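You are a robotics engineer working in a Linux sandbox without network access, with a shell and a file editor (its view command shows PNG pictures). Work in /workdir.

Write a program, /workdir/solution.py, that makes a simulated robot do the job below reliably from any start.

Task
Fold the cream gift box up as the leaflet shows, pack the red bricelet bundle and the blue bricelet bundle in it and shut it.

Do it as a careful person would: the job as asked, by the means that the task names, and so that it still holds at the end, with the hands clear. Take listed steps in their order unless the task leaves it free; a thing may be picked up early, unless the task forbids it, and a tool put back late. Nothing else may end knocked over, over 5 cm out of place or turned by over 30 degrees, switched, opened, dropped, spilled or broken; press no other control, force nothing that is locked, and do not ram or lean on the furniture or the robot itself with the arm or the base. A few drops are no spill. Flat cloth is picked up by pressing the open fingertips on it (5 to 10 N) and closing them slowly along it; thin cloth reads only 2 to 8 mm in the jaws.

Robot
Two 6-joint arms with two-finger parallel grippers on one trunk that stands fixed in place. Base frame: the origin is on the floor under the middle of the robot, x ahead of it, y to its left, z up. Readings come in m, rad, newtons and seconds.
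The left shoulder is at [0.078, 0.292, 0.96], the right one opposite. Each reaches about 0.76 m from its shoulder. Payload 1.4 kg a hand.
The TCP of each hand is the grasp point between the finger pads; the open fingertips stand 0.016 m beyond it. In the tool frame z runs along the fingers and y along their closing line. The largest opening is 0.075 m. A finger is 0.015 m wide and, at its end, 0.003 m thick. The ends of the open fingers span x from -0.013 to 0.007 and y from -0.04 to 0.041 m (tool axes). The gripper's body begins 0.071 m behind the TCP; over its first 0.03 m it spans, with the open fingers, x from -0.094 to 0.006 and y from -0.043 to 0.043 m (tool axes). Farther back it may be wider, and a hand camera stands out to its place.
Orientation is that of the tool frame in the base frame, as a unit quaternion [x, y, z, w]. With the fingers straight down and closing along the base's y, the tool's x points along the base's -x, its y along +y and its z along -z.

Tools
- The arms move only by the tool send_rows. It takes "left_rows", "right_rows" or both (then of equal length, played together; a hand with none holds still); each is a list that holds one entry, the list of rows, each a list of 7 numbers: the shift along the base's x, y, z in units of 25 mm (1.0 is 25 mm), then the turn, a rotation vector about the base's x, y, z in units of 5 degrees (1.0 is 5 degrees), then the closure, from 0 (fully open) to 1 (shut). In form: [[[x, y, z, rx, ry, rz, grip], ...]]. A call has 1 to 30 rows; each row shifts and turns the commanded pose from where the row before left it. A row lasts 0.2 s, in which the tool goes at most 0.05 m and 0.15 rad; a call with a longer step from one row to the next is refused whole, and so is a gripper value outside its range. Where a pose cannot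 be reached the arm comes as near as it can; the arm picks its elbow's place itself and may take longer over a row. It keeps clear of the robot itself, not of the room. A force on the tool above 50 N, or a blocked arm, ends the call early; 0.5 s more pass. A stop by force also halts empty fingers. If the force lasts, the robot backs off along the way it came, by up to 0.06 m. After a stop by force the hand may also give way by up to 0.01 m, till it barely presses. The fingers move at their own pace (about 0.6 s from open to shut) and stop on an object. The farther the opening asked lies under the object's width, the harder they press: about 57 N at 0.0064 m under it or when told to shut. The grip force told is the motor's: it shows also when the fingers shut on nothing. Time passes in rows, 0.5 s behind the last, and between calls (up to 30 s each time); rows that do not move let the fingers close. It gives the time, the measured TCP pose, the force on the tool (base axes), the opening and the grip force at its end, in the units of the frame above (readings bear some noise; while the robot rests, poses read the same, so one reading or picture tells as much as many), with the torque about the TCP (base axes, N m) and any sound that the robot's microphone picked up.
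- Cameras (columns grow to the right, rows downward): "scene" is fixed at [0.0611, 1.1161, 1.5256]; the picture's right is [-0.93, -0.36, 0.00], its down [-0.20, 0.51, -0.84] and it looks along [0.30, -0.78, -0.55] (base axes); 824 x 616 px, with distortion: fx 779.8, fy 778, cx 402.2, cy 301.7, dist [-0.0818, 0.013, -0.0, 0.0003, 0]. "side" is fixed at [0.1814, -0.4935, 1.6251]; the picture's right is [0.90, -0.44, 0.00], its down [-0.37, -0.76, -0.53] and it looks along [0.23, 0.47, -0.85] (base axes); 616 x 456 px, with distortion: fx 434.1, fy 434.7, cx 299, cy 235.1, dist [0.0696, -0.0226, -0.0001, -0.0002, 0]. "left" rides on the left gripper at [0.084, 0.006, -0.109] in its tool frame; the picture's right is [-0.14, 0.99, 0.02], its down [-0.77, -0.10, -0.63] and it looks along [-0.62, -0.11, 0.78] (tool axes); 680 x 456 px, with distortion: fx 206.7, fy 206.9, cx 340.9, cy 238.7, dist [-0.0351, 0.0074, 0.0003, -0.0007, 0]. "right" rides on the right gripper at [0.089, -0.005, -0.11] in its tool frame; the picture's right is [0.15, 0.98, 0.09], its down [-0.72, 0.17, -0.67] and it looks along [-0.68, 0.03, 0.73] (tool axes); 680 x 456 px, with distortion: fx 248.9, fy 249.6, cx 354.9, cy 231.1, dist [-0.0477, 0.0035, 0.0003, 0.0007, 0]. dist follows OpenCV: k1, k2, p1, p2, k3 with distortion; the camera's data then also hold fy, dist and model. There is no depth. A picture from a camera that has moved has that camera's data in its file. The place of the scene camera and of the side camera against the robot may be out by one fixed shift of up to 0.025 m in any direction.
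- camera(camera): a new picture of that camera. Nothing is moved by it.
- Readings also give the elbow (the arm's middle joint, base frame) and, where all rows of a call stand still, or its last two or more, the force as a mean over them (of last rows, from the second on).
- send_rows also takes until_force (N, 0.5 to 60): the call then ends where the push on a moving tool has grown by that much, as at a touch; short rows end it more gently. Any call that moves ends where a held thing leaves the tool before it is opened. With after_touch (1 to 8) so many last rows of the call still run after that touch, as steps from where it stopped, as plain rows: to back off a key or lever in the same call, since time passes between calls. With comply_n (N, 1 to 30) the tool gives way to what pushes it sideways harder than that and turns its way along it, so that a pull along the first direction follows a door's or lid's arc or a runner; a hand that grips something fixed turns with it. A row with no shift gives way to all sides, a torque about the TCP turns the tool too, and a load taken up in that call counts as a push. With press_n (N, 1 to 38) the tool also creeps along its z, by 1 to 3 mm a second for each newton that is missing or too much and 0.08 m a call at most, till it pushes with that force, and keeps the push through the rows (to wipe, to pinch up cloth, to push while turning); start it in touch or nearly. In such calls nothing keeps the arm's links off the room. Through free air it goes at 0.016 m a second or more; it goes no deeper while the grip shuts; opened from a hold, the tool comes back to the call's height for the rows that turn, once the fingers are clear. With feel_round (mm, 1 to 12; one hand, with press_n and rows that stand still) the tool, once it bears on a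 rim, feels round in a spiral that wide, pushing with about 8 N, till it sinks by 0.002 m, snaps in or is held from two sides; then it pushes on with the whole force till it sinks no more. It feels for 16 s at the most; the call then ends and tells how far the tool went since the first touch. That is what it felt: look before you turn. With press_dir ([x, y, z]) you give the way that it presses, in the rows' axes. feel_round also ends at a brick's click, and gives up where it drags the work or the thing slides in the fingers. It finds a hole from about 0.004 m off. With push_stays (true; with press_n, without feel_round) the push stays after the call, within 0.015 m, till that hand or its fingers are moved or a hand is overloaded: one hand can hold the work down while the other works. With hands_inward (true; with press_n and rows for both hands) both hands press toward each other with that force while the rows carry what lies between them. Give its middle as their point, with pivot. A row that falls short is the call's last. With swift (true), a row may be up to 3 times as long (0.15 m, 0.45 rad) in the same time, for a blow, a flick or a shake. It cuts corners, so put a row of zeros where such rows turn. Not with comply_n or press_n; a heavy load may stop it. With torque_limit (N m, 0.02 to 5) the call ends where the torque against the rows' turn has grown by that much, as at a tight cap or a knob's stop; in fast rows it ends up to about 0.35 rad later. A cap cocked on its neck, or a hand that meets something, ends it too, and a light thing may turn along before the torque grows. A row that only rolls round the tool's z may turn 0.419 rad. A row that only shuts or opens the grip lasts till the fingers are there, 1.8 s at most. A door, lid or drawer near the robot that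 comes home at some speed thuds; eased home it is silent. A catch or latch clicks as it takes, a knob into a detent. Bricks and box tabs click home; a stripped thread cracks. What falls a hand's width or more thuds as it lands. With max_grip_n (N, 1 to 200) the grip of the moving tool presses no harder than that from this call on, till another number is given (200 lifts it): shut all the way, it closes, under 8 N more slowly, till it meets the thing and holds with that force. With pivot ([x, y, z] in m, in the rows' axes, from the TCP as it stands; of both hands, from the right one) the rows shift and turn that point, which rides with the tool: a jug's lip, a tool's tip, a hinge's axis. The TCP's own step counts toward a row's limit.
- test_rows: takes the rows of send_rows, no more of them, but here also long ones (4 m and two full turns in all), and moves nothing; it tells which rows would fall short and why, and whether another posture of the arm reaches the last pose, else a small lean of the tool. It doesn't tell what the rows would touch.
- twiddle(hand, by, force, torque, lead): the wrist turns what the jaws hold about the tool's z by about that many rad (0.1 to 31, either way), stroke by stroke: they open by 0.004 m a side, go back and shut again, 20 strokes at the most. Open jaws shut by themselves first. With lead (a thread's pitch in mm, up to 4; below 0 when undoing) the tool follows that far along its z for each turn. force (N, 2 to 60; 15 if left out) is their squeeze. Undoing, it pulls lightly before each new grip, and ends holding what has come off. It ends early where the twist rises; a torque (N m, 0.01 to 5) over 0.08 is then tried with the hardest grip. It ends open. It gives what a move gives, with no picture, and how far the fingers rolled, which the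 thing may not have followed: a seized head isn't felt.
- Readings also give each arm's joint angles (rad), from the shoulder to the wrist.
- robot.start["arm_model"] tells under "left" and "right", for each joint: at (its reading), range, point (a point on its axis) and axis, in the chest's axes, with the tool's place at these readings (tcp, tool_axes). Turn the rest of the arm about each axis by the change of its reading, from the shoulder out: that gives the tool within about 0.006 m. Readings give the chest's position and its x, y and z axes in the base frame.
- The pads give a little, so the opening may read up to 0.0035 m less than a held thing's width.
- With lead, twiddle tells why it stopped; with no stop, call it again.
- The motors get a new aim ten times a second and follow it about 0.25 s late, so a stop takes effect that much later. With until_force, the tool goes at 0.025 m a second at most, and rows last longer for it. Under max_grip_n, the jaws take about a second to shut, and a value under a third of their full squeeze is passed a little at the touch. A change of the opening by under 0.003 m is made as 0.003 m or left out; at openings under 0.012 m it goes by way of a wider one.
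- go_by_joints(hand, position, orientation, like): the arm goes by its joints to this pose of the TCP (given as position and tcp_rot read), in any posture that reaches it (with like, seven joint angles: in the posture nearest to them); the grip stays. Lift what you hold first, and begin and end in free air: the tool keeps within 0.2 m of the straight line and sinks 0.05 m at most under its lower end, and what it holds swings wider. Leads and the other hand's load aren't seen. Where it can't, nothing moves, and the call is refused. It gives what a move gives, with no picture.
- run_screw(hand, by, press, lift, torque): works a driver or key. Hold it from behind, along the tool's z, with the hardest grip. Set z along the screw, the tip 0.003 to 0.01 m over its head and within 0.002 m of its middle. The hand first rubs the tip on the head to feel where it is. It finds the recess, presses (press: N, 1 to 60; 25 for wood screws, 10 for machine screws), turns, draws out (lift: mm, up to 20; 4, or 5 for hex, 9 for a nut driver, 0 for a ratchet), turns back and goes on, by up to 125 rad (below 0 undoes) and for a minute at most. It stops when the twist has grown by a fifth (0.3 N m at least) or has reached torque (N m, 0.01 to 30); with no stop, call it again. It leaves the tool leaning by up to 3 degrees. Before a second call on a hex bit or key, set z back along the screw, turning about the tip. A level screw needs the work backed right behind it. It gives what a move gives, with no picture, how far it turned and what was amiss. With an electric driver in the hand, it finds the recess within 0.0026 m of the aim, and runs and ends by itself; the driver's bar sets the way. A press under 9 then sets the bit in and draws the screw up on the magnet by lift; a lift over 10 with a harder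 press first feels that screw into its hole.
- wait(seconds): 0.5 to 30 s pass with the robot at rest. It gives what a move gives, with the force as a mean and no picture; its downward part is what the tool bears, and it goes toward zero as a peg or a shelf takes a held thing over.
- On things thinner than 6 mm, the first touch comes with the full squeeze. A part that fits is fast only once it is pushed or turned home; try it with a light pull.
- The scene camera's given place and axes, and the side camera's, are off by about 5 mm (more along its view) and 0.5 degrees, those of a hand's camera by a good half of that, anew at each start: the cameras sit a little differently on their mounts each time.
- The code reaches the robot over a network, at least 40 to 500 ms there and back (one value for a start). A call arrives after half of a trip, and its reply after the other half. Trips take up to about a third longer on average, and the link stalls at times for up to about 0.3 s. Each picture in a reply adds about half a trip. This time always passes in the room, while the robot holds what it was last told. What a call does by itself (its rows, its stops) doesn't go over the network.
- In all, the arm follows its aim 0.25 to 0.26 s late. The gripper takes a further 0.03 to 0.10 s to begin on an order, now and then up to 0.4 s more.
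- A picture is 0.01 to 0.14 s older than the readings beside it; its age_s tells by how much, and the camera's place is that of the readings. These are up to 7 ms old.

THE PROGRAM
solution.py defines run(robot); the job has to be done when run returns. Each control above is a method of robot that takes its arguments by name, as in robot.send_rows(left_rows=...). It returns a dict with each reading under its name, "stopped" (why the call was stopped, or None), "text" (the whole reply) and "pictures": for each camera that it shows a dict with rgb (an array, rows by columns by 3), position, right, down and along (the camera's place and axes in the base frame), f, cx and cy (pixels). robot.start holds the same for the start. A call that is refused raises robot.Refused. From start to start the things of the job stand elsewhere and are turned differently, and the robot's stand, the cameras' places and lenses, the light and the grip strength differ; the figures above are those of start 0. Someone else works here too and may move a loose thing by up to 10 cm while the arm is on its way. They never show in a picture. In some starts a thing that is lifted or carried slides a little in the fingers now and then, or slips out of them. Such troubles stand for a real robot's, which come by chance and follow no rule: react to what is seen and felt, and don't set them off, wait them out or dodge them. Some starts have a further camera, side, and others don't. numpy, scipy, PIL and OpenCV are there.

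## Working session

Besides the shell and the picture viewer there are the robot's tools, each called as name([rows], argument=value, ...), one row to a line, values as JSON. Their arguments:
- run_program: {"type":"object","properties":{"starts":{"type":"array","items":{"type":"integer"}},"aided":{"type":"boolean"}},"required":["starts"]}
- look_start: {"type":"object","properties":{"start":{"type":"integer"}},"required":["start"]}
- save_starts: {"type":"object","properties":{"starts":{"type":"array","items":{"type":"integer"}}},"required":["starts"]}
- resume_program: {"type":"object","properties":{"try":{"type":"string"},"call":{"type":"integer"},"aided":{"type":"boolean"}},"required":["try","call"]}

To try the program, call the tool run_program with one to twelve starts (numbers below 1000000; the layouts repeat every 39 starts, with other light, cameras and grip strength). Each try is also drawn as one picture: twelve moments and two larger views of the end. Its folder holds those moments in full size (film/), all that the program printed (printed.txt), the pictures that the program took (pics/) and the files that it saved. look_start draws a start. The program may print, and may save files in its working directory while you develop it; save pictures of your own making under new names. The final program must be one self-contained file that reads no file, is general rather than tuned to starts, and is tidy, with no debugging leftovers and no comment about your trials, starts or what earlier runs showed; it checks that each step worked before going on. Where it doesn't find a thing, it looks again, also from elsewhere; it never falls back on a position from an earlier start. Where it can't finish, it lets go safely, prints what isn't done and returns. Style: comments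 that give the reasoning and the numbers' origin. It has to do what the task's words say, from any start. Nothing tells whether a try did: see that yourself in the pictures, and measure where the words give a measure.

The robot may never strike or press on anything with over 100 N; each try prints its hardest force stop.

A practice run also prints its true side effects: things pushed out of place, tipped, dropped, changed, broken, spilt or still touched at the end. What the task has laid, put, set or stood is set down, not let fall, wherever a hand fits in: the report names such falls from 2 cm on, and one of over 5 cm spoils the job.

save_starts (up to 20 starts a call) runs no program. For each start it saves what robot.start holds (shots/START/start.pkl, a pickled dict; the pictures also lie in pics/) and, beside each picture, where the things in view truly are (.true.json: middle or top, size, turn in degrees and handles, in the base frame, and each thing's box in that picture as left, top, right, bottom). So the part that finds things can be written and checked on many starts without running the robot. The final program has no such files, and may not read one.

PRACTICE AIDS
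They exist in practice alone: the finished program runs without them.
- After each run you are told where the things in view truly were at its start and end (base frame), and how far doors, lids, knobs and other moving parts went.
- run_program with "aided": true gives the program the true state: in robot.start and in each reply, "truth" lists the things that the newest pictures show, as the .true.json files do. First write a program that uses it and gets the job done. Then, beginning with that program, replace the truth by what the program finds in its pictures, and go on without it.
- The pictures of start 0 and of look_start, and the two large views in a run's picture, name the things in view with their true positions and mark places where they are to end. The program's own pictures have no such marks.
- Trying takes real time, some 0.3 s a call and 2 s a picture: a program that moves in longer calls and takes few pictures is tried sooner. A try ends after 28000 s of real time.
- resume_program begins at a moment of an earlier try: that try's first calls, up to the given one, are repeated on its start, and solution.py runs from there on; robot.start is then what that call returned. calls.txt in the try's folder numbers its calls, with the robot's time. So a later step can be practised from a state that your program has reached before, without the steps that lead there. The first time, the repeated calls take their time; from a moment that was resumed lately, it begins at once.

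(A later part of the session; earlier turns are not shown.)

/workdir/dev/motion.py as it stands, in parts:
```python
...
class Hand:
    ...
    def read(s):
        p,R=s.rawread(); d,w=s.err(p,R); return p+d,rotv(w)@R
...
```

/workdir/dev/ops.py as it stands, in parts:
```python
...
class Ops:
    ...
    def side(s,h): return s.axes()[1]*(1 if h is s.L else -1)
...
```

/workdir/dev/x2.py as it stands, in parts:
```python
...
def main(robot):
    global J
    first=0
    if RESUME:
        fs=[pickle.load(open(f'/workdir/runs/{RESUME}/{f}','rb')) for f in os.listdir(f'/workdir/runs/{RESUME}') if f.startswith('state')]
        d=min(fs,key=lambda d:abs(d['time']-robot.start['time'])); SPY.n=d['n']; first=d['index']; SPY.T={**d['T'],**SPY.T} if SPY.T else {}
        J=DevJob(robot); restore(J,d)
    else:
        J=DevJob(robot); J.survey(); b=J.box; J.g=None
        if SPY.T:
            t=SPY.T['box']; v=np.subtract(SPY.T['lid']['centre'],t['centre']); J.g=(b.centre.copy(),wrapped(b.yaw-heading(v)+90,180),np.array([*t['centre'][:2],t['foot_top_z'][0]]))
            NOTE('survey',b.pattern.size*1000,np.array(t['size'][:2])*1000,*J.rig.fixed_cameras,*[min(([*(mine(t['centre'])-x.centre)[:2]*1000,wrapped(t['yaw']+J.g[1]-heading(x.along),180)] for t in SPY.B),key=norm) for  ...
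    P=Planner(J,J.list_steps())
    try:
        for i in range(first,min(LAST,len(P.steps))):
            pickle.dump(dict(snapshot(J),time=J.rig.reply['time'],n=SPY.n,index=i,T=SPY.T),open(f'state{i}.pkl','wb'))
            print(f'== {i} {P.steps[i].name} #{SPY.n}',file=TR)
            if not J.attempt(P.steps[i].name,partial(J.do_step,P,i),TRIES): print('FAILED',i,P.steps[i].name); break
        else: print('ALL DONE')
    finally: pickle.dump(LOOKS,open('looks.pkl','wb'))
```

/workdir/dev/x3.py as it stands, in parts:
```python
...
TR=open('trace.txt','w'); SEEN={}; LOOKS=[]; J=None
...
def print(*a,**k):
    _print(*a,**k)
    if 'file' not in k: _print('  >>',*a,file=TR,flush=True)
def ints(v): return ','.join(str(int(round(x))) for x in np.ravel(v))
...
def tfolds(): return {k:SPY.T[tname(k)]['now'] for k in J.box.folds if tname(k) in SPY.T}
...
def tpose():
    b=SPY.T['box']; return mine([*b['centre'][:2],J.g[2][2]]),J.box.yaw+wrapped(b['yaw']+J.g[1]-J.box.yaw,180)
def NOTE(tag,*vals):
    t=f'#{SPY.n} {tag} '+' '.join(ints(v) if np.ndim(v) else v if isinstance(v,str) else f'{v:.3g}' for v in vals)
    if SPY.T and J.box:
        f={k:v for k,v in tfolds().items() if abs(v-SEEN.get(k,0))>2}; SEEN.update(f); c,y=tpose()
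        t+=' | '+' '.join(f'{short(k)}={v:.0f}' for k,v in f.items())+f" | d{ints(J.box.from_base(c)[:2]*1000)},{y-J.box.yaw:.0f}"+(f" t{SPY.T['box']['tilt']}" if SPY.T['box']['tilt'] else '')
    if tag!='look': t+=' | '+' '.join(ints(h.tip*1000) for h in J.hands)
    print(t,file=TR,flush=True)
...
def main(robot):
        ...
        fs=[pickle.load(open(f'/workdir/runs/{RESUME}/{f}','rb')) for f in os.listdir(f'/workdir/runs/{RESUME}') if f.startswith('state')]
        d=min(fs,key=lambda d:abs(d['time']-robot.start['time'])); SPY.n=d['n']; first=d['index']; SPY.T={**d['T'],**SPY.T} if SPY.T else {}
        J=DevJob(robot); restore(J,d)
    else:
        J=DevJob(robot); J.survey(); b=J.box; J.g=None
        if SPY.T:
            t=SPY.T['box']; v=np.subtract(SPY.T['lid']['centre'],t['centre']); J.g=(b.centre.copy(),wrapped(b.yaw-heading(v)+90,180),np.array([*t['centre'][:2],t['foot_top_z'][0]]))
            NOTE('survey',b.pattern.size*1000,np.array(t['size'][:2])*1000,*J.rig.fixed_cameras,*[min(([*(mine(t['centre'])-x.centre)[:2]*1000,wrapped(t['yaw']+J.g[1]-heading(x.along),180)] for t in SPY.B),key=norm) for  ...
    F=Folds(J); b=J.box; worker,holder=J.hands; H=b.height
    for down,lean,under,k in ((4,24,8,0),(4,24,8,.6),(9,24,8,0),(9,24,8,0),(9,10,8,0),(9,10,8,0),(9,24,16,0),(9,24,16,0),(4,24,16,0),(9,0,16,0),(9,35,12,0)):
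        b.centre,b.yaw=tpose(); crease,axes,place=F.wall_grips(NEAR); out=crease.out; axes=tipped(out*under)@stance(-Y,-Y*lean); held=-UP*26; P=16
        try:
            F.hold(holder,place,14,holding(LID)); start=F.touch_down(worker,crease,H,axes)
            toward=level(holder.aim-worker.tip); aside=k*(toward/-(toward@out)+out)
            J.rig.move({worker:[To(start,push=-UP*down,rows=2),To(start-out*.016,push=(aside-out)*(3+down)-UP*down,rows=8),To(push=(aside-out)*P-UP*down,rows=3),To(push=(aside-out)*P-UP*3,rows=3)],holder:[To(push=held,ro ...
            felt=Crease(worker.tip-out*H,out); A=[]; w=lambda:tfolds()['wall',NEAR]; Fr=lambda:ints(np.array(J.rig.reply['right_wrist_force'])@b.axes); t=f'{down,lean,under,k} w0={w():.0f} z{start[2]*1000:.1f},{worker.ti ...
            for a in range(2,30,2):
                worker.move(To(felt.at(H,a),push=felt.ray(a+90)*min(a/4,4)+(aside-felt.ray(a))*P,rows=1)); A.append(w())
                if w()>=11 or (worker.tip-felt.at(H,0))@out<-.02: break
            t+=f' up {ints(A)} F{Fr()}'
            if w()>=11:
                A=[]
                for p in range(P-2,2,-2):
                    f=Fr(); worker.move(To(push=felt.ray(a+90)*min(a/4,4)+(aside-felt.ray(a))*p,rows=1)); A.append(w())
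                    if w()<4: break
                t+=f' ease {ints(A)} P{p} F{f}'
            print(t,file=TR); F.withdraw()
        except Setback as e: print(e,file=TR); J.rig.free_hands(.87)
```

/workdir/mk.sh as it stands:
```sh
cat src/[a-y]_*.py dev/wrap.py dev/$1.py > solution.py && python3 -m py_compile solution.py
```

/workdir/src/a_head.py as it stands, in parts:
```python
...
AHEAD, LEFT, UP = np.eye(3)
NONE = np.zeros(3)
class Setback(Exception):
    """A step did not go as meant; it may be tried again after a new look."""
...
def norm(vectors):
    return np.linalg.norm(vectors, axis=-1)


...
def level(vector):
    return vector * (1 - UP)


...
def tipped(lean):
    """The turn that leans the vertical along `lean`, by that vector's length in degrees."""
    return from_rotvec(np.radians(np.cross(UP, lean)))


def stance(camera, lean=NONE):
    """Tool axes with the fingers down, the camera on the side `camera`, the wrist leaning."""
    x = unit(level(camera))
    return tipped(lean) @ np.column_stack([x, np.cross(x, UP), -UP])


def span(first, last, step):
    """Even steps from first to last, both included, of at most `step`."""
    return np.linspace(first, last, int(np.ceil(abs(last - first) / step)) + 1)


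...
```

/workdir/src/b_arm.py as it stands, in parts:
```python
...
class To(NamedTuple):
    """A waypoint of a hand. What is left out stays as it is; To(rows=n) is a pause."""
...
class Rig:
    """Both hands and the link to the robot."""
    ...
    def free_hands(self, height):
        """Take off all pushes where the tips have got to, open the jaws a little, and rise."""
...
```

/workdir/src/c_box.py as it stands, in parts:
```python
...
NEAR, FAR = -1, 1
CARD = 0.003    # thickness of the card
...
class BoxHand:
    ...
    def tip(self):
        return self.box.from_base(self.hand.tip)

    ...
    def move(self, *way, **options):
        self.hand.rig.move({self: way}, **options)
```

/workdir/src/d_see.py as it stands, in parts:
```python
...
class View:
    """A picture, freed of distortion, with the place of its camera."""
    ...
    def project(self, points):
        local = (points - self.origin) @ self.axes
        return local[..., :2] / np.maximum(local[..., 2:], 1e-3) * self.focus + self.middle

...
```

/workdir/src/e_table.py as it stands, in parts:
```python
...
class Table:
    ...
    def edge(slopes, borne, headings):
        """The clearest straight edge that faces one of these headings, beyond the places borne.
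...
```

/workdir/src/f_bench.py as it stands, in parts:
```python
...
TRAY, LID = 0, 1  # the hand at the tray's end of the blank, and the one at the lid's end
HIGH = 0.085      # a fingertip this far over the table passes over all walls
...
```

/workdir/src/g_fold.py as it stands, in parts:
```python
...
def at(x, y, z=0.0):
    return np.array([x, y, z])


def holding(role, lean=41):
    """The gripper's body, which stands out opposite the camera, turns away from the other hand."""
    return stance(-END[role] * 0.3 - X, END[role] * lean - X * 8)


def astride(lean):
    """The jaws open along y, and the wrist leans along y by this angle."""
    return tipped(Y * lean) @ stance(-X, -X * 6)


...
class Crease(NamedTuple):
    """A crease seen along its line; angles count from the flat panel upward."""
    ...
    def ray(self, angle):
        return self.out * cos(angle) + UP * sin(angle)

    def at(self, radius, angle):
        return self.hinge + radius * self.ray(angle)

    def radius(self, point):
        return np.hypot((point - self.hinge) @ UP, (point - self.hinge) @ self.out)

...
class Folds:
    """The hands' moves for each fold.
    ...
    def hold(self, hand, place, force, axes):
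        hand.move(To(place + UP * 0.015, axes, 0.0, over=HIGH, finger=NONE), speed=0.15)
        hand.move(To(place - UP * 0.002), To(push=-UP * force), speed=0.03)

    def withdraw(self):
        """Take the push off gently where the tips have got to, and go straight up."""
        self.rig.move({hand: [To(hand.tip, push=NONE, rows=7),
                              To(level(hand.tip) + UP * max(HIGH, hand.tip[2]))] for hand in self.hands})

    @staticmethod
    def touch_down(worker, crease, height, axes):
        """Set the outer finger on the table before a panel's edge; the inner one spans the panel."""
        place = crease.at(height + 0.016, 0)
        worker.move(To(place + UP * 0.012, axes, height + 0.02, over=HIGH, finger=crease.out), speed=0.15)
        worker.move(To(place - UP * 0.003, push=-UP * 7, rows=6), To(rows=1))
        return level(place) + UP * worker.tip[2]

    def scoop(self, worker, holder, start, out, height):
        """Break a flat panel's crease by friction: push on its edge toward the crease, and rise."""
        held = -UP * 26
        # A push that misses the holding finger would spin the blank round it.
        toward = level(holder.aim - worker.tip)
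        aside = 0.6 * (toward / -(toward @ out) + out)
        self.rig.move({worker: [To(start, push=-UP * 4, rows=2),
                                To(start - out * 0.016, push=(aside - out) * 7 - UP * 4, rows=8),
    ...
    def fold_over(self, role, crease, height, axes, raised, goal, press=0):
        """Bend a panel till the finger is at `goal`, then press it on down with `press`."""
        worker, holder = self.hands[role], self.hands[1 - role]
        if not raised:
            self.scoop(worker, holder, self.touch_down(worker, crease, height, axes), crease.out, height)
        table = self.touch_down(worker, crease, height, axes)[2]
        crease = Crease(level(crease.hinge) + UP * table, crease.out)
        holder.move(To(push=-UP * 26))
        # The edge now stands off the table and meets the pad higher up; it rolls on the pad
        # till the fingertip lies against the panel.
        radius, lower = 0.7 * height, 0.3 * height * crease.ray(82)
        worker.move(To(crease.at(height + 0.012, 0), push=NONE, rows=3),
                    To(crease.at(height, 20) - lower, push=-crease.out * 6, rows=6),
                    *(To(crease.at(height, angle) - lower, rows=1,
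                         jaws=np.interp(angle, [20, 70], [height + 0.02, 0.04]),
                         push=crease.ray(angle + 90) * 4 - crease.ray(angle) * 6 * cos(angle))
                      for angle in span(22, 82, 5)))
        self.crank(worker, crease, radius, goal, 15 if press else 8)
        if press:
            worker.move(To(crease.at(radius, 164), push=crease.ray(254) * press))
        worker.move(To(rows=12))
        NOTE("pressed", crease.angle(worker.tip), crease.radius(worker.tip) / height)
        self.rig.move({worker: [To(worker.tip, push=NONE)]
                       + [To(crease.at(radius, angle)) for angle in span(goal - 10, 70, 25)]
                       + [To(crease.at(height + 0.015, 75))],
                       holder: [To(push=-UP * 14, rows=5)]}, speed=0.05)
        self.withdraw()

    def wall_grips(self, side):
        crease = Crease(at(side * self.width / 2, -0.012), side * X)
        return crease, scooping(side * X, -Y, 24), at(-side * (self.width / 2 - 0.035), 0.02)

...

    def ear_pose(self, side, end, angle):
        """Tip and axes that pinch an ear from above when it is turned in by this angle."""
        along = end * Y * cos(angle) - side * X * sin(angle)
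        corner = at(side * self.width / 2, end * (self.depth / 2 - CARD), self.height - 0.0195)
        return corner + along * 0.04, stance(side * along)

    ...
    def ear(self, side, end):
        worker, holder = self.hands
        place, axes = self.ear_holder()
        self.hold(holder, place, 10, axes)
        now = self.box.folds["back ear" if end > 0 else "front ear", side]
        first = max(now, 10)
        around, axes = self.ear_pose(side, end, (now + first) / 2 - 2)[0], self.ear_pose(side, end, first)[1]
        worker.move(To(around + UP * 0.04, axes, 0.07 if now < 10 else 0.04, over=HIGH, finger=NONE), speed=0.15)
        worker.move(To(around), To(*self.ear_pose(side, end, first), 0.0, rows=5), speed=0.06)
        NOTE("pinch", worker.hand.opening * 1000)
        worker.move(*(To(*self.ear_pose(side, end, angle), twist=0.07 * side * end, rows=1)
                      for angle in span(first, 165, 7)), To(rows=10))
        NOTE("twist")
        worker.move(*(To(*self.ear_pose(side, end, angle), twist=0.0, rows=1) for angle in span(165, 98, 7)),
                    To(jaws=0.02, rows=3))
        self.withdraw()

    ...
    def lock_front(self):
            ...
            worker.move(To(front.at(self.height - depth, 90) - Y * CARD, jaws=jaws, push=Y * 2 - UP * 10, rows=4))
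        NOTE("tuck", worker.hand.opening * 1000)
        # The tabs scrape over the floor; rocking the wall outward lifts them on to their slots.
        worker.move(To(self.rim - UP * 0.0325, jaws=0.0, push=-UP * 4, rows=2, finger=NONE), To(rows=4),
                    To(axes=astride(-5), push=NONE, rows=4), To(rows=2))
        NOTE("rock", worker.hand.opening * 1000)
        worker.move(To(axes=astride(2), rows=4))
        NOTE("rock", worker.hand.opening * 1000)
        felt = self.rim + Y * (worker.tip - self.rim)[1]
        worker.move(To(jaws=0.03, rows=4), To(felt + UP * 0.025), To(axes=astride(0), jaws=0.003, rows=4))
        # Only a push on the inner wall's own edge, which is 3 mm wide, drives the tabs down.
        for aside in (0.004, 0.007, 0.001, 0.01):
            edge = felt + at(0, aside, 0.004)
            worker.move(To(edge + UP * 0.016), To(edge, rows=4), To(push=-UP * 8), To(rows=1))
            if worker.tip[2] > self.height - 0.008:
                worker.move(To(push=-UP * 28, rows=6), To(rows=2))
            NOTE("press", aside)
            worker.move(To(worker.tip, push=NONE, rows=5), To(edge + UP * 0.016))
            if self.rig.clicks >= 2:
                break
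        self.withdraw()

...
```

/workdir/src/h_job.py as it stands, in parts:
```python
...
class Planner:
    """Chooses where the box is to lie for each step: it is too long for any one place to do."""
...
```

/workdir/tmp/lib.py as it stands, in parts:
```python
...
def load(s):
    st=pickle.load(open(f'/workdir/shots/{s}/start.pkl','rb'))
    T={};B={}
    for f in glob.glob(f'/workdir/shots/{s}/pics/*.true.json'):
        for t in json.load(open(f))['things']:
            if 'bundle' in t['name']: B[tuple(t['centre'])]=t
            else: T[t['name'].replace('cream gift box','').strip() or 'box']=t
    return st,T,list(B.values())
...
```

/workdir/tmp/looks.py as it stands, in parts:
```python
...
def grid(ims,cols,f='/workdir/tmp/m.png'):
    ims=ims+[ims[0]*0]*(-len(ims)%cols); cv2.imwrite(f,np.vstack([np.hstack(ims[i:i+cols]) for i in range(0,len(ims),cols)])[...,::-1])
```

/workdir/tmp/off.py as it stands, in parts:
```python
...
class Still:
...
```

```bash
cd /workdir && cat $(ls -d runs/* | tail -1)/trace.txt
```

```text
a move ended early (stopped in row 1 (right hand): the arm was blocked; the commanded pose is now the measured one)
(4, 24, 8, 0.6) w0=0 z-2.5,-0.3 F-19,-5,4 up 4,6,6,7,8,10,13 F-19,-4,-3 ease 13,13,14,14,14,0 P4 F-4,-1,-4
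(9, 24, 8, 0) w0=0 z-2.6,-0.9 F-17,-3,6 up 0 F3,1,-1
a move ended early (stopped in row 1 (right hand): the arm was blocked; the commanded pose is now the measured one)
(9, 10, 8, 0) w0=0 z-4.3,-2.1 F-18,-2,3 up 0 F6,1,-2
(9, 10, 8, 0) w0=0 z-4.8,-2.2 F-18,-1,3 up 0 F5,1,-2
a move ended early (stopped in row 16 (left hand): the arm was blocked; the commanded pose is now the measured one)
(9, 24, 16, 0) w0=0 z-2.8,0.0 F-19,0,2 up 7,8,8,12 F-13,-2,-2 ease 12,12,13,0 P8 F-12,-2,-5
a move ended early (stopped in row 1 (right hand): the arm was blocked; the commanded pose is now the measured one)
(9, 0, 16, 0) w0=0 z-6.4,-3.1 F-25,1,4 up 2,4,4,5,5,5,5,6,6,6,7,8,0,0 F-17,-4,-10
(9, 35, 12, 0) w0=-0 z-2.1,0.8 F-15,0,0 up 0 F6,-4,-3
```

```bash
cd /workdir && python3 tmp/lv2.py 071_start9 68 200 | grep -A1 "F-[12][0-9]," | grep -v "^--" | cut -c1-110 | sed 's/ t[0-9]* box//' | awk 'NR<4 || (NR>15 && NR<34)'; python3 - <<'E'
import pickle
L=pickle.load(open('/workdir/runs/071_start9/log.pkl','rb'))
for i,(n,k,r) in enumerate(L):
    if r.get('stopped'): print(i+67,{a:[round(x,2) for x in b[0][0]] for a,b in k.items()},r['text'][:200].replace('\n','/'))
E
```

```text
73 {'right_rows': [0.82, -0.15, 0.99, 0.38, -0.57, 0.12, 0.05]} time: 168.5/left_position: [0.4496, 0.0232, 0.741]/left_tcp_rot: [-0.192, 0.922, -0.336, 0.013]/left_wrist_force: [2.1, -0.3, 1.7]/left_wrist_torque: [0.04, -0.12, 0.03]/left_gripper_width: 0.0/left_f
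112 {'right_rows': [0.91, -0.3, 0.57, 0.09, -0.34, 0.15, 0.05]} time: 242.9/left_position: [0.4619, 0.0328, 0.7386]/left_tcp_rot: [-0.301, 0.897, -0.318, 0.057]/left_wrist_force: [1.1, -0.4, 0.9]/left_wrist_torque: [0.0, -0.04, 0.01]/left_gripper_width: 0.0/left_f
138 {'right_rows': [-0.09, -0.08, -0.09, -0.09, 0.09, -0.01, 0.05], 'left_rows': [-0.32, 0.21, -0.24, 0.26, 0.3, -0.01, 1.0]} time: 307.6/left_position: [0.4728, 0.0446, 0.7368]/left_tcp_rot: [-0.422, 0.851, -0.295, 0.101]/left_wrist_force: [1.2, -1.3, 1.3]/left_wrist_torque: [-0.01, -0.02, 0.0]/left_gripper_width: 0.0/left_
165 {'right_rows': [0.75, -0.01, 0.67, 0.16, -0.31, 0.09, 0.05]} time: 362.8/left_position: [0.4831, 0.0587, 0.735]/left_tcp_rot: [-0.49, 0.814, -0.272, 0.151]/left_wrist_force: [0.7, -0.2, 1.4]/left_wrist_torque: [-0.1, -0.02, -0.01]/left_gripper_width: 0.0/left_fTraceback (most recent call last):
  File "/workdir/tmp/lv2.py", line 6, in <module>
    S=sorted((pickle.load(open(f,'rb')) for f in glob.glob(f'/workdir/runs/{run}/state*.pkl')),key=lambda d:d['n']); d=S[0]
                                                                                                                       ~^^^
IndexError: list index out of range
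```

```bash
cd /workdir && cp runs/068_start9/state0.pkl runs/071_start9/; python3 tmp/lv2.py 071_start9 68 200 | grep -A1 "w7. F-[12][0-9]," | grep -v "^--" | sed 's/ t[0-9]* box//; s/|l.*|/|/' | awk 'NR<5 || (NR>15 && NR<30)'
```

```text
#72 3,-1,0 |r -48,-23,12 -120,-22,0 w73 F-17,-4,6 |  
#73 14,-6,6 |r -9,-19,42 -76,-9,19 w72 F0,-1,2 |  stopped in row 1 (right hand): the arm was blocked; the commanded pose is now the measured one
#85 13,-2,6 |r -47,-19,11 -119,-18,0 w73 F-19,-5,4 |  
#86 18,-4,8 |r -47,-23,14 -119,-18,3 w73 F-23,-5,0 | ls=4 
#105 27,-7,14 |r 60,-24,91 0,-13,52 w72 F3,1,-1 |  
#111 31,-6,15 |r -48,-25,12 -120,-22,-1 w73 F-19,-3,4 |  
#112 40,-8,21 |r 39,-25,76 -24,-17,42 w72 F-1,1,2 |  stopped in row 1 (right hand): the arm was blocked; the commanded pose is now the measured one
#124 41,-4,22 |r -49,-17,11 -120,-15,-2 w73 F-18,-1,3 |  
#125 48,-5,25 |r 57,-10,86 -4,-6,48 w72 F6,1,-2 |  
#131 51,-3,27 |r -48,-13,12 -120,-11,-2 w73 F-18,0,3 |  
#132 58,-4,30 |r 51,-13,80 -10,-9,43 w72 F5,1,-2 |  
#150 57,2,32 |r -52,-17,23 -121,-16,0 w73 F-19,0,2 |  
#151 68,3,37 |r -51,-25,31 -119,-17,6 w73 F-19,2,0 | ls=7 
#152 68,3,38 |r -51,-25,31 -119,-16,7 w73 F-16,1,-3 |  
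#153 69,4,38 |r -51,-26,33 -119,-17,8 w73 F-12,0,-4 |  
#154 69,4,38 |r -50,-26,36 -118,-17,11 w73 F-13,-1,-2 | ls=12 
#155 69,4,38 |r -51,-26,36 -119,-17,11 w73 F-12,-1,-5 |  
#156 69,4,38 |r -51,-25,36 -119,-16,11 w73 F-12,-1,-4 |  
```

```bash
cd /workdir && python3 - <<'E'
import cv2,numpy as np,glob
# finger shape from several cameras
ims=[]
for s in (0,3,8):
    for f in sorted(glob.glob(f'shots/{s}/pics/*side.png'))[:1]: print(f)
exec(open('/workdir/tmp/looks.py').read())
for s in (0,1,2,3,5,7):
    st=pickle.load(open(f'/workdir/shots/{s}/start.pkl','rb')); r=Rig(Still(st)); v=View(r,'scene'); p=v.project(r.hands[0].tip+UP*.02); k=6
    ims.append(cv2.warpAffine(v.rgb,np.array([[k,0,300-k*p[0]],[0,k,250-k*p[1]]]),(600,500),flags=cv2.INTER_CUBIC))
grid(ims[:3],3)
E
```

```text
shots/0/pics/000_side.png
shots/3/pics/000_side.png
shots/8/pics/000_side.png
```

View /workdir/tmp/m.png

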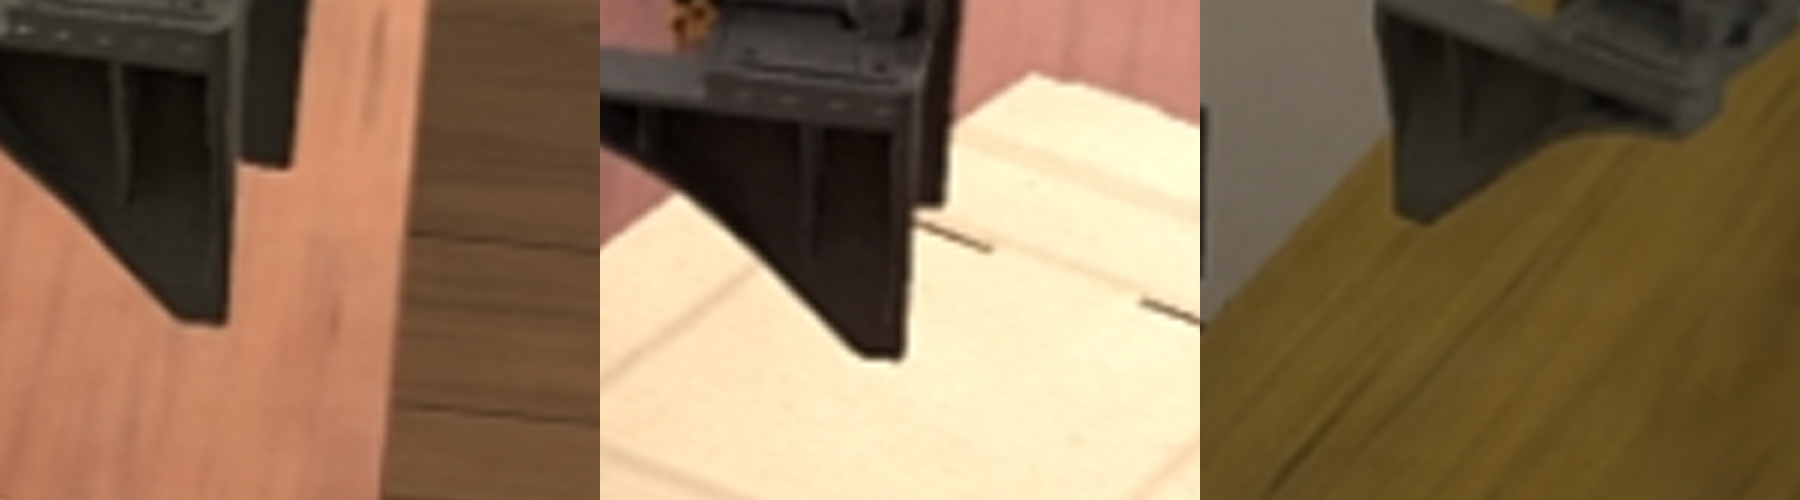

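```bash
cd /workdir && python3 - <<'E'
s=open('dev/x2.py').read()
s=s[:s.index("    P=Planner(J")]+'''    F=Folds(J); b=J.box; worker,holder=J.hands; H=b.height
    for P,lean,under,k in [(8,24,8,1),(11,24,8,1),(8,24,14,1),(8,10,8,1),(6,24,8,1),(8,24,8,0),(8,24,4,1)]*2:
        b.centre,b.yaw=tpose(); crease,axes,place=F.wall_grips(NEAR); out=crease.out; axes=tipped(out*under)@stance(-Y,-Y*lean); held=-UP*26; down=4
        try:
            F.hold(holder,place,14,holding(LID)); start=F.touch_down(worker,crease,H,axes)
            toward=level(holder.aim-worker.tip); aside=k*(toward/-(toward@out)+out)
            J.rig.move({worker:[To(start,push=-UP*down,rows=2),To(start-out*.016,push=(aside-out)*6-UP*down,rows=8),To(push=(aside-out)*P-UP*3,rows=3)],holder:[To(push=held,rows=8),To(push=held-(aside-out)*3,rows=3)]})
            felt=Crease(worker.aim-out*H,out); A=[]; w=lambda:tfolds()['wall',NEAR]; Fr=lambda:ints(np.array(J.rig.reply['right_wrist_force'])@b.axes); t=f'{P,lean,under,k} {ints(worker.tip*1000)} F{Fr()}'
            for a in range(4,34,4):
                worker.move(To(felt.at(H,a),push=felt.ray(a+90)*np.interp(a,[0,20],[-3,4])+(aside-felt.ray(a))*P,rows=3)); A.append(w())
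                if w()>=9 or (worker.tip-felt.at(H,0))@out<-.02: break
            print(t,f'up {ints(A)} F{Fr()} moved {norm(tpose()[0]-b.centre)*1000:.0f}',file=TR); F.withdraw()
        except Setback as e: print(e,file=TR); J.rig.free_hands(.87)
'''
open('dev/x3.py','w').write(s)
E
sh mk.sh x3
```

```text
(no output)
```

resume_program(try="068_start9", call=67, aided=true)

```text
start 9: the program ran to its end; ended at 403 s after 122 calls; force stops 0; side effects: none; picture: runs/072_start9/film.png
truly, at the start (base frame, m): cream gift box middle [0.405, -0.016, 0.738], turned 6.0 degrees; bricelet bundle middle [0.553, -0.382, 0.749], turned -113.0 degrees; cream gift box inside top [0.405, -0.015, 0.739], turned 6.0 degrees; bricelet bundle middle [0.401, 0.48, 0.749], turned -152.0 degrees; cream gift box lid middle [0.384, 0.196, 0.738], turned to 0.0 degrees (shut 90.0, open 0.0); cream gift box left lid wing middle [0.293, 0.191, 0.738], turned to 0.0 degrees (shut 90.0, open 0.0); cream gift box back wall middle [0.394, 0.093, 0.738], turned to -0.0 degrees (shut 90.0, open 0.0); cream gift box left back ear middle [0.294, 0.082, 0.738], turned to 0.0 degrees (shut 90.0, open 0.0); cream gift box lid flap middle [0.375, 0.296, 0.738], turned to 0.0 degrees (shut 90.0, open 0.0); cream gift box right lid wing middle [0.475, 0.209, 0.738], turned to 0.0 degrees (shut 90.0, open 0.0); cream gift box right back ear middle [0.495, 0.102, 0.738], turned to 0.0 degrees (shut 90.0, open 0.0); cream gift box left side middle [0.304, -0.026, 0.738], turned to -0.0 degrees (shut 90.0, open 0.0); cream gift box right side middle [0.506, -0.007, 0.738], turned to -0.0 degrees (shut 90.0, open 0.0); cream gift box front wall middle [0.416, -0.125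, 0.738], turned to -0.0 degrees (shut 90.0, open 0.0); cream gift box left front ear middle [0.315, -0.134, 0.738], turned to -0.0 degrees (shut 90.0, open 0.0); cream gift box inner wall middle [0.421, -0.182, 0.738], turned to -0.0 degrees (shut 90.0, open 0.0)
truly, at the end (base frame, m): cream gift box middle [0.42, -0.021, 0.738], turned 6.0 degrees; bricelet bundle middle [0.553, -0.382, 0.749], turned -113.0 degrees; cream gift box inside top [0.42, -0.019, 0.739], turned 6.0 degrees; bricelet bundle middle [0.401, 0.48, 0.749], turned -152.0 degrees; cream gift box left side middle [0.319, -0.032, 0.738], turned to 0.0 degrees (shut 90.0, open 0.0); cream gift box back wall middle [0.408, 0.088, 0.738], turned to -0.0 degrees (shut 90.0, open 0.0); cream gift box right side middle [0.521, -0.009, 0.738], turned to 0.1 degrees (shut 90.0, open 0.0); cream gift box left front ear middle [0.332, -0.14, 0.738], turned to 1.1 degrees (shut 90.0, open 0.0); cream gift box right back ear middle [0.509, 0.099, 0.738], turned to 0.0 degrees (shut 90.0, open 0.0); cream gift box front wall middle [0.433, -0.13, 0.738], turned to 0.1 degrees (shut 90.0, open 0.0); cream gift box left back ear middle [0.307, 0.076, 0.738], turned to 1.2 degrees (shut 90.0, open 0.0); cream gift box wall top middle [0.436, -0.158, 0.738], turned to -0.0 degrees (shut 90.0, open 0.0); cream gift box right front ear middle [0.533, -0.117, 0.738], turned to 0.1 degrees (shut 90.0, open 0.0); cream gift box inner wall middle [0.439, -0.187, 0.738], turned to -0.0 degrees (shut 90.0, open 0.0); cream gift box lid middle [0.396, 0.192, 0.738], turned to 0.0 degrees (shut 90.0, open 0.0); cream gift box right lid wing middle [0.486, 0.205, 0.738], turned to 0.0 degrees (shut 90.0, open 0.0)
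truly, parts that move: cream gift box lid turns from 90 (shut) to 0 (open) degrees: 0 at the start, -0.1 to 0 on the way, 0 at the end; cream gift box left lid wing turns from 90 (shut) to 0 (open) degrees: 0 at the start, 0 to 0 on the way, 0 at the end; cream gift box back wall turns from 90 (shut) to 0 (open) degrees: -0 at the start, -0 to 0.1 on the way, -0 at the end; cream gift box left back ear turns from 90 (shut) to 0 (open) degrees: 0 at the start, 0 to 1.3 on the way, 1.2 at the end; cream gift box lid flap turns from 90 (shut) to 0 (open) degrees: 0 at the start, 0 to 0 on the way, 0 at the end; cream gift box right lid wing turns from 90 (shut) to 0 (open) degrees: 0 at the start, 0 to 0 on the way, 0 at the end; cream gift box right back ear turns from 90 (shut) to 0 (open) degrees: 0 at the start, 0 to 0 on the way, 0 at the end; cream gift box left side turns from 90 (shut) to 0 (open) degrees: -0 at the start, -0 to 11.3 on the way, 0 at the end
```

```bash
cd /workdir && cat $(ls -d runs/* | tail -1)/trace.txt
```

```text
(8, 24, 8, 1) -66,6,17 F-4,-2,2 up 0 F-1,0,-2 moved 2
(11, 24, 8, 1) -40,13,29 F-3,-1,0 up 0 F-1,-1,-3 moved 2
(8, 24, 14, 1) -118,-13,0 F-7,-2,4 up 1,5,9,0 F0,1,-1 moved 5
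(8, 10, 8, 1) -121,-13,-3 F-13,-6,5 up 1,4,7,11 F-7,-1,-5 moved 2
(6, 24, 8, 1) -122,-16,-1 F-8,-4,4 up 0,4,8,11 F-6,-2,-6 moved 2
(8, 24, 8, 0) -140,-24,-2 F-12,-2,9 up 0 F4,2,-4 moved 2
(8, 24, 4, 1) -121,-14,-2 F-8,-1,4 up 0,3,6,11 F-2,1,-6 moved 1
(8, 24, 8, 1) -121,-17,-1 F-10,-3,6 up 0,3,6,10 F-9,-2,-6 moved 2
(11, 24, 8, 1) -41,12,28 F-3,-1,0 up 0 F0,1,-3 moved 2
(8, 24, 14, 1) -74,6,20 F-5,-2,3 up 0 F0,0,-3 moved 1
(8, 10, 8, 1) -122,-14,-3 F-13,-8,6 up 0,2,6,11 F-9,-3,-5 moved 1
(6, 24, 8, 1) -146,-22,-2 F-10,-4,10 up 0 F-2,0,-4 moved 2
(8, 24, 8, 0) -121,-20,-1 F-10,-3,6 up 0,2,6,9 F-6,0,-5 moved 2
(8, 24, 4, 1) -121,-15,-2 F-13,-5,4 up 0,2,6,10 F-5,1,-6 moved 2
```

```bash
cd /workdir; python3 - <<'E'
s=open('dev/x2.py').read()
s=s[:s.index("    P=Planner(J")]+'''    F=Folds(J); b=J.box; worker,holder=J.hands; H=b.height; P=8; k=1
    for lean,under in [(24,4),(24,0),(12,4),(24,8),(24,-4)]*4:
        b.centre,b.yaw=tpose(); crease,axes,place=F.wall_grips(NEAR); out=crease.out; axes=tipped(out*under)@stance(-Y,-Y*lean); held=-UP*20
        try:
            F.hold(holder,place,20,holding(LID)); place=crease.at(H+.011,0)
            worker.move(To(place+UP*.012,axes,H+.02 if under>5 else .012,over=HIGH,finger=out),speed=.15) if 0 else worker.move(To(place+UP*.012,axes,H+.02,over=HIGH,finger=out),speed=.15)
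            worker.move(To(place-UP*.003,rows=5),To(push=-UP*3,rows=3)); start=level(place)+UP*worker.tip[2]; Fr=lambda:ints(np.array(J.rig.reply['right_wrist_force'])@b.axes); t=f'{lean,under} {ints(worker.tip*1000)} F{Fr()}'
            toward=level(holder.aim-worker.tip); aside=k*(toward/-(toward@out)+out)
            worker.move(To(start,push=-UP*2.5,rows=2),To(start-out*.013,push=(aside-out)*3-UP*2,rows=7),To(push=(aside-out)*P-UP*2,rows=7))
            felt=Crease(worker.aim-out*H,out); A=[]; w=lambda:tfolds()['wall',NEAR]; t+=f' > {ints(worker.tip*1000)} F{Fr()}'
            for a in range(6,40,3):
                worker.move(To(felt.at(H,a),push=felt.ray(a+90)*np.interp(a,[0,20],[-2,4])+(aside-felt.ray(a))*P,rows=2)); A.append(w())
                if w()>=14 or (worker.tip-felt.at(H,0))@out<-.02: break
            print(t,f'up {ints(A[-3:])}',file=TR); F.withdraw()
        except Setback as e: print(e,file=TR); J.rig.free_hands(.87)
'''
open('dev/x3.py','w').write(s)
E
sh mk.sh x3
```

```text
(no output)
```

resume_program(try="068_start9", call=67, aided=true)

```text
start 9: the program ran to its end; ended at 549 s after 191 calls; force stops 0; side effects: none; picture: runs/073_start9/film.png
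truly, at the start (base frame, m): cream gift box middle [0.405, -0.016, 0.738], turned 6.0 degrees; bricelet bundle middle [0.553, -0.382, 0.749], turned -113.0 degrees; cream gift box inside top [0.405, -0.015, 0.739], turned 6.0 degrees; bricelet bundle middle [0.401, 0.48, 0.749], turned -152.0 degrees; cream gift box lid middle [0.384, 0.196, 0.738], turned to 0.0 degrees (shut 90.0, open 0.0); cream gift box left lid wing middle [0.293, 0.191, 0.738], turned to 0.0 degrees (shut 90.0, open 0.0); cream gift box back wall middle [0.394, 0.093, 0.738], turned to -0.0 degrees (shut 90.0, open 0.0); cream gift box left back ear middle [0.294, 0.082, 0.738], turned to 0.0 degrees (shut 90.0, open 0.0); cream gift box lid flap middle [0.375, 0.296, 0.738], turned to 0.0 degrees (shut 90.0, open 0.0); cream gift box right lid wing middle [0.475, 0.209, 0.738], turned to 0.0 degrees (shut 90.0, open 0.0); cream gift box right back ear middle [0.495, 0.102, 0.738], turned to 0.0 degrees (shut 90.0, open 0.0); cream gift box left side middle [0.304, -0.026, 0.738], turned to -0.0 degrees (shut 90.0, open 0.0); cream gift box right side middle [0.506, -0.007, 0.738], turned to -0.0 degrees (shut 90.0, open 0.0); cream gift box front wall middle [0.416, -0.125, 0.738], turned to -0.0 degrees (shut 90.0, open 0.0); cream gift box left front ear middle [0.315, -0.134, 0.738], turned to -0.0 degrees (shut 90.0, open 0.0); cream gift box inner wall middle [0.421, -0.182, 0.738], turned to -0.0 degrees (shut 90.0, open 0.0)
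truly, at the end (base frame, m): cream gift box middle [0.539, -0.011, 0.738], turned 21.0 degrees; bricelet bundle middle [0.553, -0.382, 0.749], turned -113.0 degrees; cream gift box inside top [0.539, -0.01, 0.739], turned 21.0 degrees; bricelet bundle middle [0.401, 0.48, 0.749], turned -152.0 degrees; cream gift box back wall middle [0.499, 0.091, 0.738], turned to 0.0 degrees (shut 90.0, open 0.0); cream gift box right side middle [0.634, 0.026, 0.738], turned to 0.0 degrees (shut 90.0, open 0.0); cream gift box left side middle [0.445, -0.048, 0.738], turned to 0.1 degrees (shut 90.0, open 0.0); cream gift box front wall middle [0.58, -0.113, 0.738], turned to 0.2 degrees (shut 90.0, open 0.0); cream gift box right back ear middle [0.594, 0.128, 0.738], turned to 0.2 degrees (shut 90.0, open 0.0); cream gift box left front ear middle [0.485, -0.149, 0.738], turned to 0.0 degrees (shut 90.0, open 0.0); cream gift box wall top middle [0.59, -0.14, 0.738], turned to 0.0 degrees (shut 90.0, open 0.0); cream gift box left back ear middle [0.405, 0.053, 0.738], turned to 0.0 degrees (shut 90.0, open 0.0); cream gift box inner wall middle [0.601, -0.166, 0.738], turned to 0.0 degrees (shut 90.0, open 0.0); cream gift box right front ear middle [0.673, -0.074, 0.738], turned to 0.1 degrees (shut 90.0, open 0.0); cream gift box lid middle [0.461, 0.188, 0.738], turned to -0.0 degrees (shut 90.0, open 0.0); cream gift box right lid wing middle [0.545, 0.224, 0.738], turned to 0.0 degrees (shut 90.0, open 0.0)
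truly, parts that move: cream gift box lid turns from 90 (shut) to 0 (open) degrees: 0 at the start, 0 to 0 on the way, -0 at the end; cream gift box left lid wing turns from 90 (shut) to 0 (open) degrees: 0 at the start, 0 to 0 on the way, 0 at the end; cream gift box back wall turns from 90 (shut) to 0 (open) degrees: -0 at the start, -0 to -0 on the way, 0 at the end; cream gift box left back ear turns from 90 (shut) to 0 (open) degrees: 0 at the start, 0 to 0 on the way, 0 at the end; cream gift box lid flap turns from 90 (shut) to 0 (open) degrees: 0 at the start, 0 to 0 on the way, 0 at the end; cream gift box right lid wing turns from 90 (shut) to 0 (open) degrees: 0 at the start, 0 to 0 on the way, 0 at the end; cream gift box right back ear turns from 90 (shut) to 0 (open) degrees: 0 at the start, 0 to 0.2 on the way, 0.2 at the end; cream gift box left side turns from 90 (shut) to 0 (open) degrees: -0 at the start, -0 to 13.6 on the way, 0.1 at the end
```

```bash
cd /workdir && sort $(ls -d runs/* | tail -1)/trace.txt
```

```text
(12, 4) -136,-14,-5 F-2,0,4 > -121,-15,-4 F-15,-3,3 up 8,11,0
(12, 4) -137,-14,-5 F0,0,4 > -121,-14,-4 F-13,-3,4 up 6,10,0
(12, 4) -138,-13,-4 F0,1,4 > -120,-14,-3 F-6,-1,0 up 8,11,0
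(12, 4) -140,-12,-3 F1,2,6 > -121,-14,-3 F-12,-5,4 up 5,8,0
(24, -4) -135,-15,3 F2,0,8 > -54,-10,7 F-1,0,-1 up 0
(24, -4) -136,-15,4 F-2,1,9 > -54,-6,10 F-2,-1,0 up 0
(24, -4) -137,-15,4 F-3,0,10 > -54,-1,13 F0,1,-1 up 0
(24, -4) -138,-13,5 F-2,0,11 > -56,2,13 F-3,-1,0 up 0
(24, 0) -136,-14,-1 F-3,-1,6 > -54,-7,7 F-6,-1,0 up 0
(24, 0) -137,-14,-1 F-1,0,7 > -55,-3,10 F-3,0,0 up 0
(24, 0) -138,-12,0 F0,-1,8 > -55,1,12 F-4,-1,1 up 0
(24, 0) -140,-12,0 F0,0,8 > -59,4,11 F1,1,-1 up 0
(24, 4) -137,-13,-3 F-1,0,5 > -121,-16,-3 F-14,-2,4 up 6,8,0
(24, 4) -138,-13,-3 F1,0,6 > -120,-15,-2 F-7,-1,4 up 7,10,0
(24, 4) -139,-13,-2 F1,0,7 > -121,-16,-2 F-10,-3,4 up 9,12,0
(24, 4) -140,-13,-2 F1,1,9 > -122,-13,-1 F-13,-4,3 up 9,11,0
(24, 8) -136,-15,-4 F1,1,5 > -121,-15,-2 F-10,-1,4 up 9,12,0
(24, 8) -137,-14,-3 F1,1,6 > -121,-15,-2 F-15,-3,4 up 6,10,0
(24, 8) -138,-14,-2 F0,0,5 > -121,-15,-1 F-6,-1,2 up 11,14,0
(24, 8) -139,-14,-2 F-1,0,7 > -120,-14,-1 F-14,-4,3 up 9,11,0
```

```bash
cd /workdir; python3 - <<'E'
s=open('src/g_fold.py').read()
a=s.index("        place = crease.at(height + 0.016, 0)"); b=s.index("    @staticmethod\n    def crank")
s=s[:a]+'''        place = crease.at(height + 0.011, 0)
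        worker.move(To(place + UP * 0.012, axes, height + 0.02, over=HIGH, finger=crease.out), speed=0.15)
        worker.move(To(place - UP * 0.004, rows=5), To(push=-UP * 4, rows=3))
        return Crease(level(crease.hinge) + UP * worker.tip[2], crease.out)

    def scoop(self, worker, holder, crease, height):
        """Break a flat panel's crease by friction: push on its edge toward the crease, and rise."""
        out, held = crease.out, -UP * 26
        # A push that misses the holding finger would spin the blank round it.
        toward = level(holder.aim - worker.tip)
        aside = toward / -(toward @ out) + out
        # Pressed hard on the table, the finger would stick, jump, and hop over the edge.
        self.rig.move({worker: [To(crease.at(height + 0.011, 0), push=-UP * 2.5, rows=2),
                                To(crease.at(height - 0.002, 0), push=(aside - out) * 3 - UP * 2, rows=7),
                                To(push=(aside - out) * 8 - UP * 2, rows=7)],
                       holder: [To(push=held, rows=9), To(push=held - (aside - out) * 2, rows=7)]})
        # The fingertip holds about half of its push sideways, so the push grows with the load.
        self.rig.move({worker: [To(crease.at(height - 0.002, angle), rows=1,
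                                   push=crease.ray(angle + 90) * np.interp(angle, [0, 20], [-2, 4])
                                   + (aside - crease.ray(angle)) * np.interp(angle, [0, 16], [8, 15]))
                                for angle in span(2, 42, 2)] + [To(rows=4)],
                       holder: [To(push=held - (aside - out) * 6, rows=8)]})
        NOTE("scoop", crease.radius(worker.tip) / height, crease.angle(worker.tip), crease.hinge[2] * 1000)
        self.rig.move({worker: [To(worker.tip, push=NONE), To(worker.tip + crease.ray(35) * 0.012)],
                       holder: [To(push=held, rows=7)]})

'''+s[b:]
s=s.replace('''            self.scoop(worker, holder, self.touch_down(worker, crease, height, axes), crease.out, height)
        table = self.touch_down(worker, crease, height, axes)[2]
        crease = Crease(level(crease.hinge) + UP * table, crease.out)
''','''            self.scoop(worker, holder, self.touch_down(worker, crease, height, axes), height)
        crease = self.touch_down(worker, crease, height, axes)
''')
s=s.replace('''the inner one spans the panel."""''','''the inner one spans the panel.

        Gives the crease at the height of the table as it was felt.
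        """''')
s=s.replace("def ear_pose(self, side, end, angle):","def ear_pose(self, side, end, angle, radius=0.04):").replace("return corner + along * 0.04,","return corner + along * radius,")
s=s.replace('''        around, axes = self.ear_pose(side, end, (now + first) / 2 - 2)[0], self.ear_pose(side, end, first)[1]
''','''        # The wrist cannot turn as far back as the ear may stand, so the wide jaws gather it in.
        around = self.ear_pose(side, end, max(now, 0.7 * now), 0.033)[0]
        axes = self.ear_pose(side, end, first)[1]
''')
s=s.replace('''        worker.move(To(around), To(*self.ear_pose(side, end, first), 0.0, rows=5), speed=0.06)
        NOTE("pinch", worker.hand.opening * 1000)
''','''        worker.move(To(around), To(*self.ear_pose(side, end, first, 0.033), 0.025, rows=5),
                    To(*self.ear_pose(side, end, first), rows=2), To(jaws=0.0, rows=3), speed=0.06)
        self.check_pinch(worker)
''')
s=s.replace('''    @staticmethod
    def touch_down''','''    @staticmethod
    def check_pinch(hand, thickness=CARD):
        """The pads give by a millimetre or so."""
        if abs(hand.hand.opening + 0.001 - thickness) > 0.5 * thickness:
            raise Setback(f"the jaws closed to {hand.hand.opening * 1000:.1f} mm")

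    @staticmethod
    def touch_down''')
s=s.replace('''        felt = self.rim + Y * (worker.tip - self.rim)[1]
        worker.move(To(jaws=0.03, rows=4), To(felt + UP * 0.025), To(axes=astride(0), jaws=0.003, rows=4))
''','''        felt = self.rim + Y * (worker.tip - self.rim)[1]
        # A light squeeze keeps the tabs over their slots, yet lets the inner wall slip down.
        worker.move(To(rows=5), max_grip_n=14)
        NOTE("light", worker.hand.opening * 1000)
        worker.move(To(push=-UP * 14), To(rows=2))
        NOTE("light", worker.hand.opening * 1000)
        worker.move(To(level(worker.aim) + UP * 0.008, push=-UP * 28), To(rows=2))
        NOTE("slip", worker.hand.opening * 1000)
        worker.move(To(level(worker.aim) + UP * worker.tip[2], push=-UP * 3, rows=6))
        worker.move(To(jaws=0.03, push=NONE, rows=4), To(felt + UP * 0.025), max_grip_n=200)
        NOTE("open")
''')
s=s.replace('''            worker.move(To(edge + UP * 0.016), To(edge, rows=4),''','''            if self.rig.clicks >= 2:
                break
            worker.move(To(edge + UP * 0.016, astride(0), 0.003, rows=4), To(edge, rows=4),''')
s=s.replace('''To(edge + UP * 0.016))
            if self.rig.clicks >= 2:
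                break
''','''To(edge + UP * 0.016))
''')
open('src/g_fold.py','w').write(s)
E
sh mk.sh x2
```

```text
(no output)
```

resume_program(try="068_start9", call=67, aided=true)

```text
start 9: the program ran to its end; ended at 721 s after 231 calls; force stops 0; side effects: none; picture: runs/074_start9/film.png
truly, at the start (base frame, m): cream gift box middle [0.405, -0.016, 0.738], turned 6.0 degrees; bricelet bundle middle [0.553, -0.382, 0.749], turned -113.0 degrees; cream gift box inside top [0.405, -0.015, 0.739], turned 6.0 degrees; bricelet bundle middle [0.401, 0.48, 0.749], turned -152.0 degrees; cream gift box lid middle [0.384, 0.196, 0.738], turned to 0.0 degrees (shut 90.0, open 0.0); cream gift box left lid wing middle [0.293, 0.191, 0.738], turned to 0.0 degrees (shut 90.0, open 0.0); cream gift box back wall middle [0.394, 0.093, 0.738], turned to -0.0 degrees (shut 90.0, open 0.0); cream gift box left back ear middle [0.294, 0.082, 0.738], turned to 0.0 degrees (shut 90.0, open 0.0); cream gift box lid flap middle [0.375, 0.296, 0.738], turned to 0.0 degrees (shut 90.0, open 0.0); cream gift box right lid wing middle [0.475, 0.209, 0.738], turned to 0.0 degrees (shut 90.0, open 0.0); cream gift box right back ear middle [0.495, 0.102, 0.738], turned to 0.0 degrees (shut 90.0, open 0.0); cream gift box left side middle [0.304, -0.026, 0.738], turned to -0.0 degrees (shut 90.0, open 0.0); cream gift box right side middle [0.506, -0.007, 0.738], turned to -0.0 degrees (shut 90.0, open 0.0); cream gift box front wall middle [0.416, -0.125, 0.738], turned to -0.0 degrees (shut 90.0, open 0.0); cream gift box left front ear middle [0.315, -0.134, 0.738], turned to -0.0 degrees (shut 90.0, open 0.0); cream gift box inner wall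 middle [0.421, -0.182, 0.738], turned to -0.0 degrees (shut 90.0, open 0.0)
truly, at the end (base frame, m): cream gift box middle [0.397, -0.014, 0.738], turned 2.0 degrees; bricelet bundle middle [0.426, -0.562, 0.749], turned -74.0 degrees; cream gift box inside top [0.397, -0.012, 0.739], turned 2.0 degrees; bricelet bundle middle [0.401, 0.48, 0.749], turned -152.0 degrees; cream gift box lid flap middle [0.384, 0.294, 0.78], turned to 18.5 degrees (shut 90.0, open 0.0); cream gift box left lid wing middle [0.297, 0.197, 0.759], turned to 0.1 degrees (shut 90.0, open 0.0); cream gift box lid middle [0.388, 0.198, 0.759], turned to -1.4 degrees (shut 90.0, open 0.0); cream gift box wall top middle [0.401, -0.094, 0.789], turned to 80.2 degrees (shut 90.0, open 0.0); cream gift box right lid wing middle [0.479, 0.205, 0.759], turned to 0.1 degrees (shut 90.0, open 0.0); cream gift box front wall middle [0.401, -0.098, 0.763], turned to 89.5 degrees (shut 90.0, open 0.0); cream gift box inner wall middle [0.401, -0.091, 0.765], turned to 98.9 degrees (shut 90.0, open 0.0); cream gift box left back ear middle [0.347, 0.064, 0.763], turned to 92.2 degrees (shut 90.0, open 0.0); cream gift box back wall middle [0.392, 0.095, 0.742], turned to 10.1 degrees (shut 90.0, open 0.0); cream gift box right back ear middle [0.441, 0.069, 0.763], turned to 88.6 degrees (shut 90.0, open 0.0); cream gift box left side middle [0.322, -0.017, 0.763], turned to 90.4 degrees (shut 90.0, open 0.0); cream gift box right side middle [0.473, -0.01, 0.763], turned to 90.4 degrees (shut 90.0, open 0.0)
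truly, parts that move: cream gift box lid turns from 90 (shut) to 0 (open) degrees: 0 at the start, -1.4 to 8.6 on the way, -1.4 at the end; cream gift box left lid wing turns from 90 (shut) to 0 (open) degrees: 0 at the start, 0 to 0.1 on the way, 0.1 at the end; cream gift box back wall turns from 90 (shut) to 0 (open) degrees: -0 at the start, -5.5 to 84.9 on the way, 10.1 at the end; cream gift box left back ear turns from 90 (shut) to 0 (open) degrees: 0 at the start, -77.2 to 164.5 on the way, 92.2 at the end; cream gift box lid flap turns from 90 (shut) to 0 (open) degrees: 0 at the start, -47.5 to 40.5 on the way, 18.5 at the end; cream gift box right lid wing turns from 90 (shut) to 0 (open) degrees: 0 at the start, 0 to 0.1 on the way, 0.1 at the end; cream gift box right back ear turns from 90 (shut) to 0 (open) degrees: 0 at the start, -78.3 to 156.4 on the way, 88.6 at the end; cream gift box left side turns from 90 (shut) to 0 (open) degrees: -0 at the start, -0 to 160.6 on the way, 90.4 at the end
the near side wall up: not yet as it should be
   HEARD 253 click, click
   !! ['right ow 9 (row 9: the arm would meet the other arm; short by 0.017 m and 0.035 rad)']
the lid's flap in: a move ended early (out of room)
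   !! ['right ow 8 (row 8: the arm would meet the other arm; short by 0.004 m and 0.0 rad)']
the lid's flap in: a move ended early (out of room)
   !! ['right ow 9 (row 9: the arm would meet the other arm; short by 0.028 m and 0.052 rad)']
the lid's flap in: a move ended early (out of room)
FAILED 9 the lid's flap in
```

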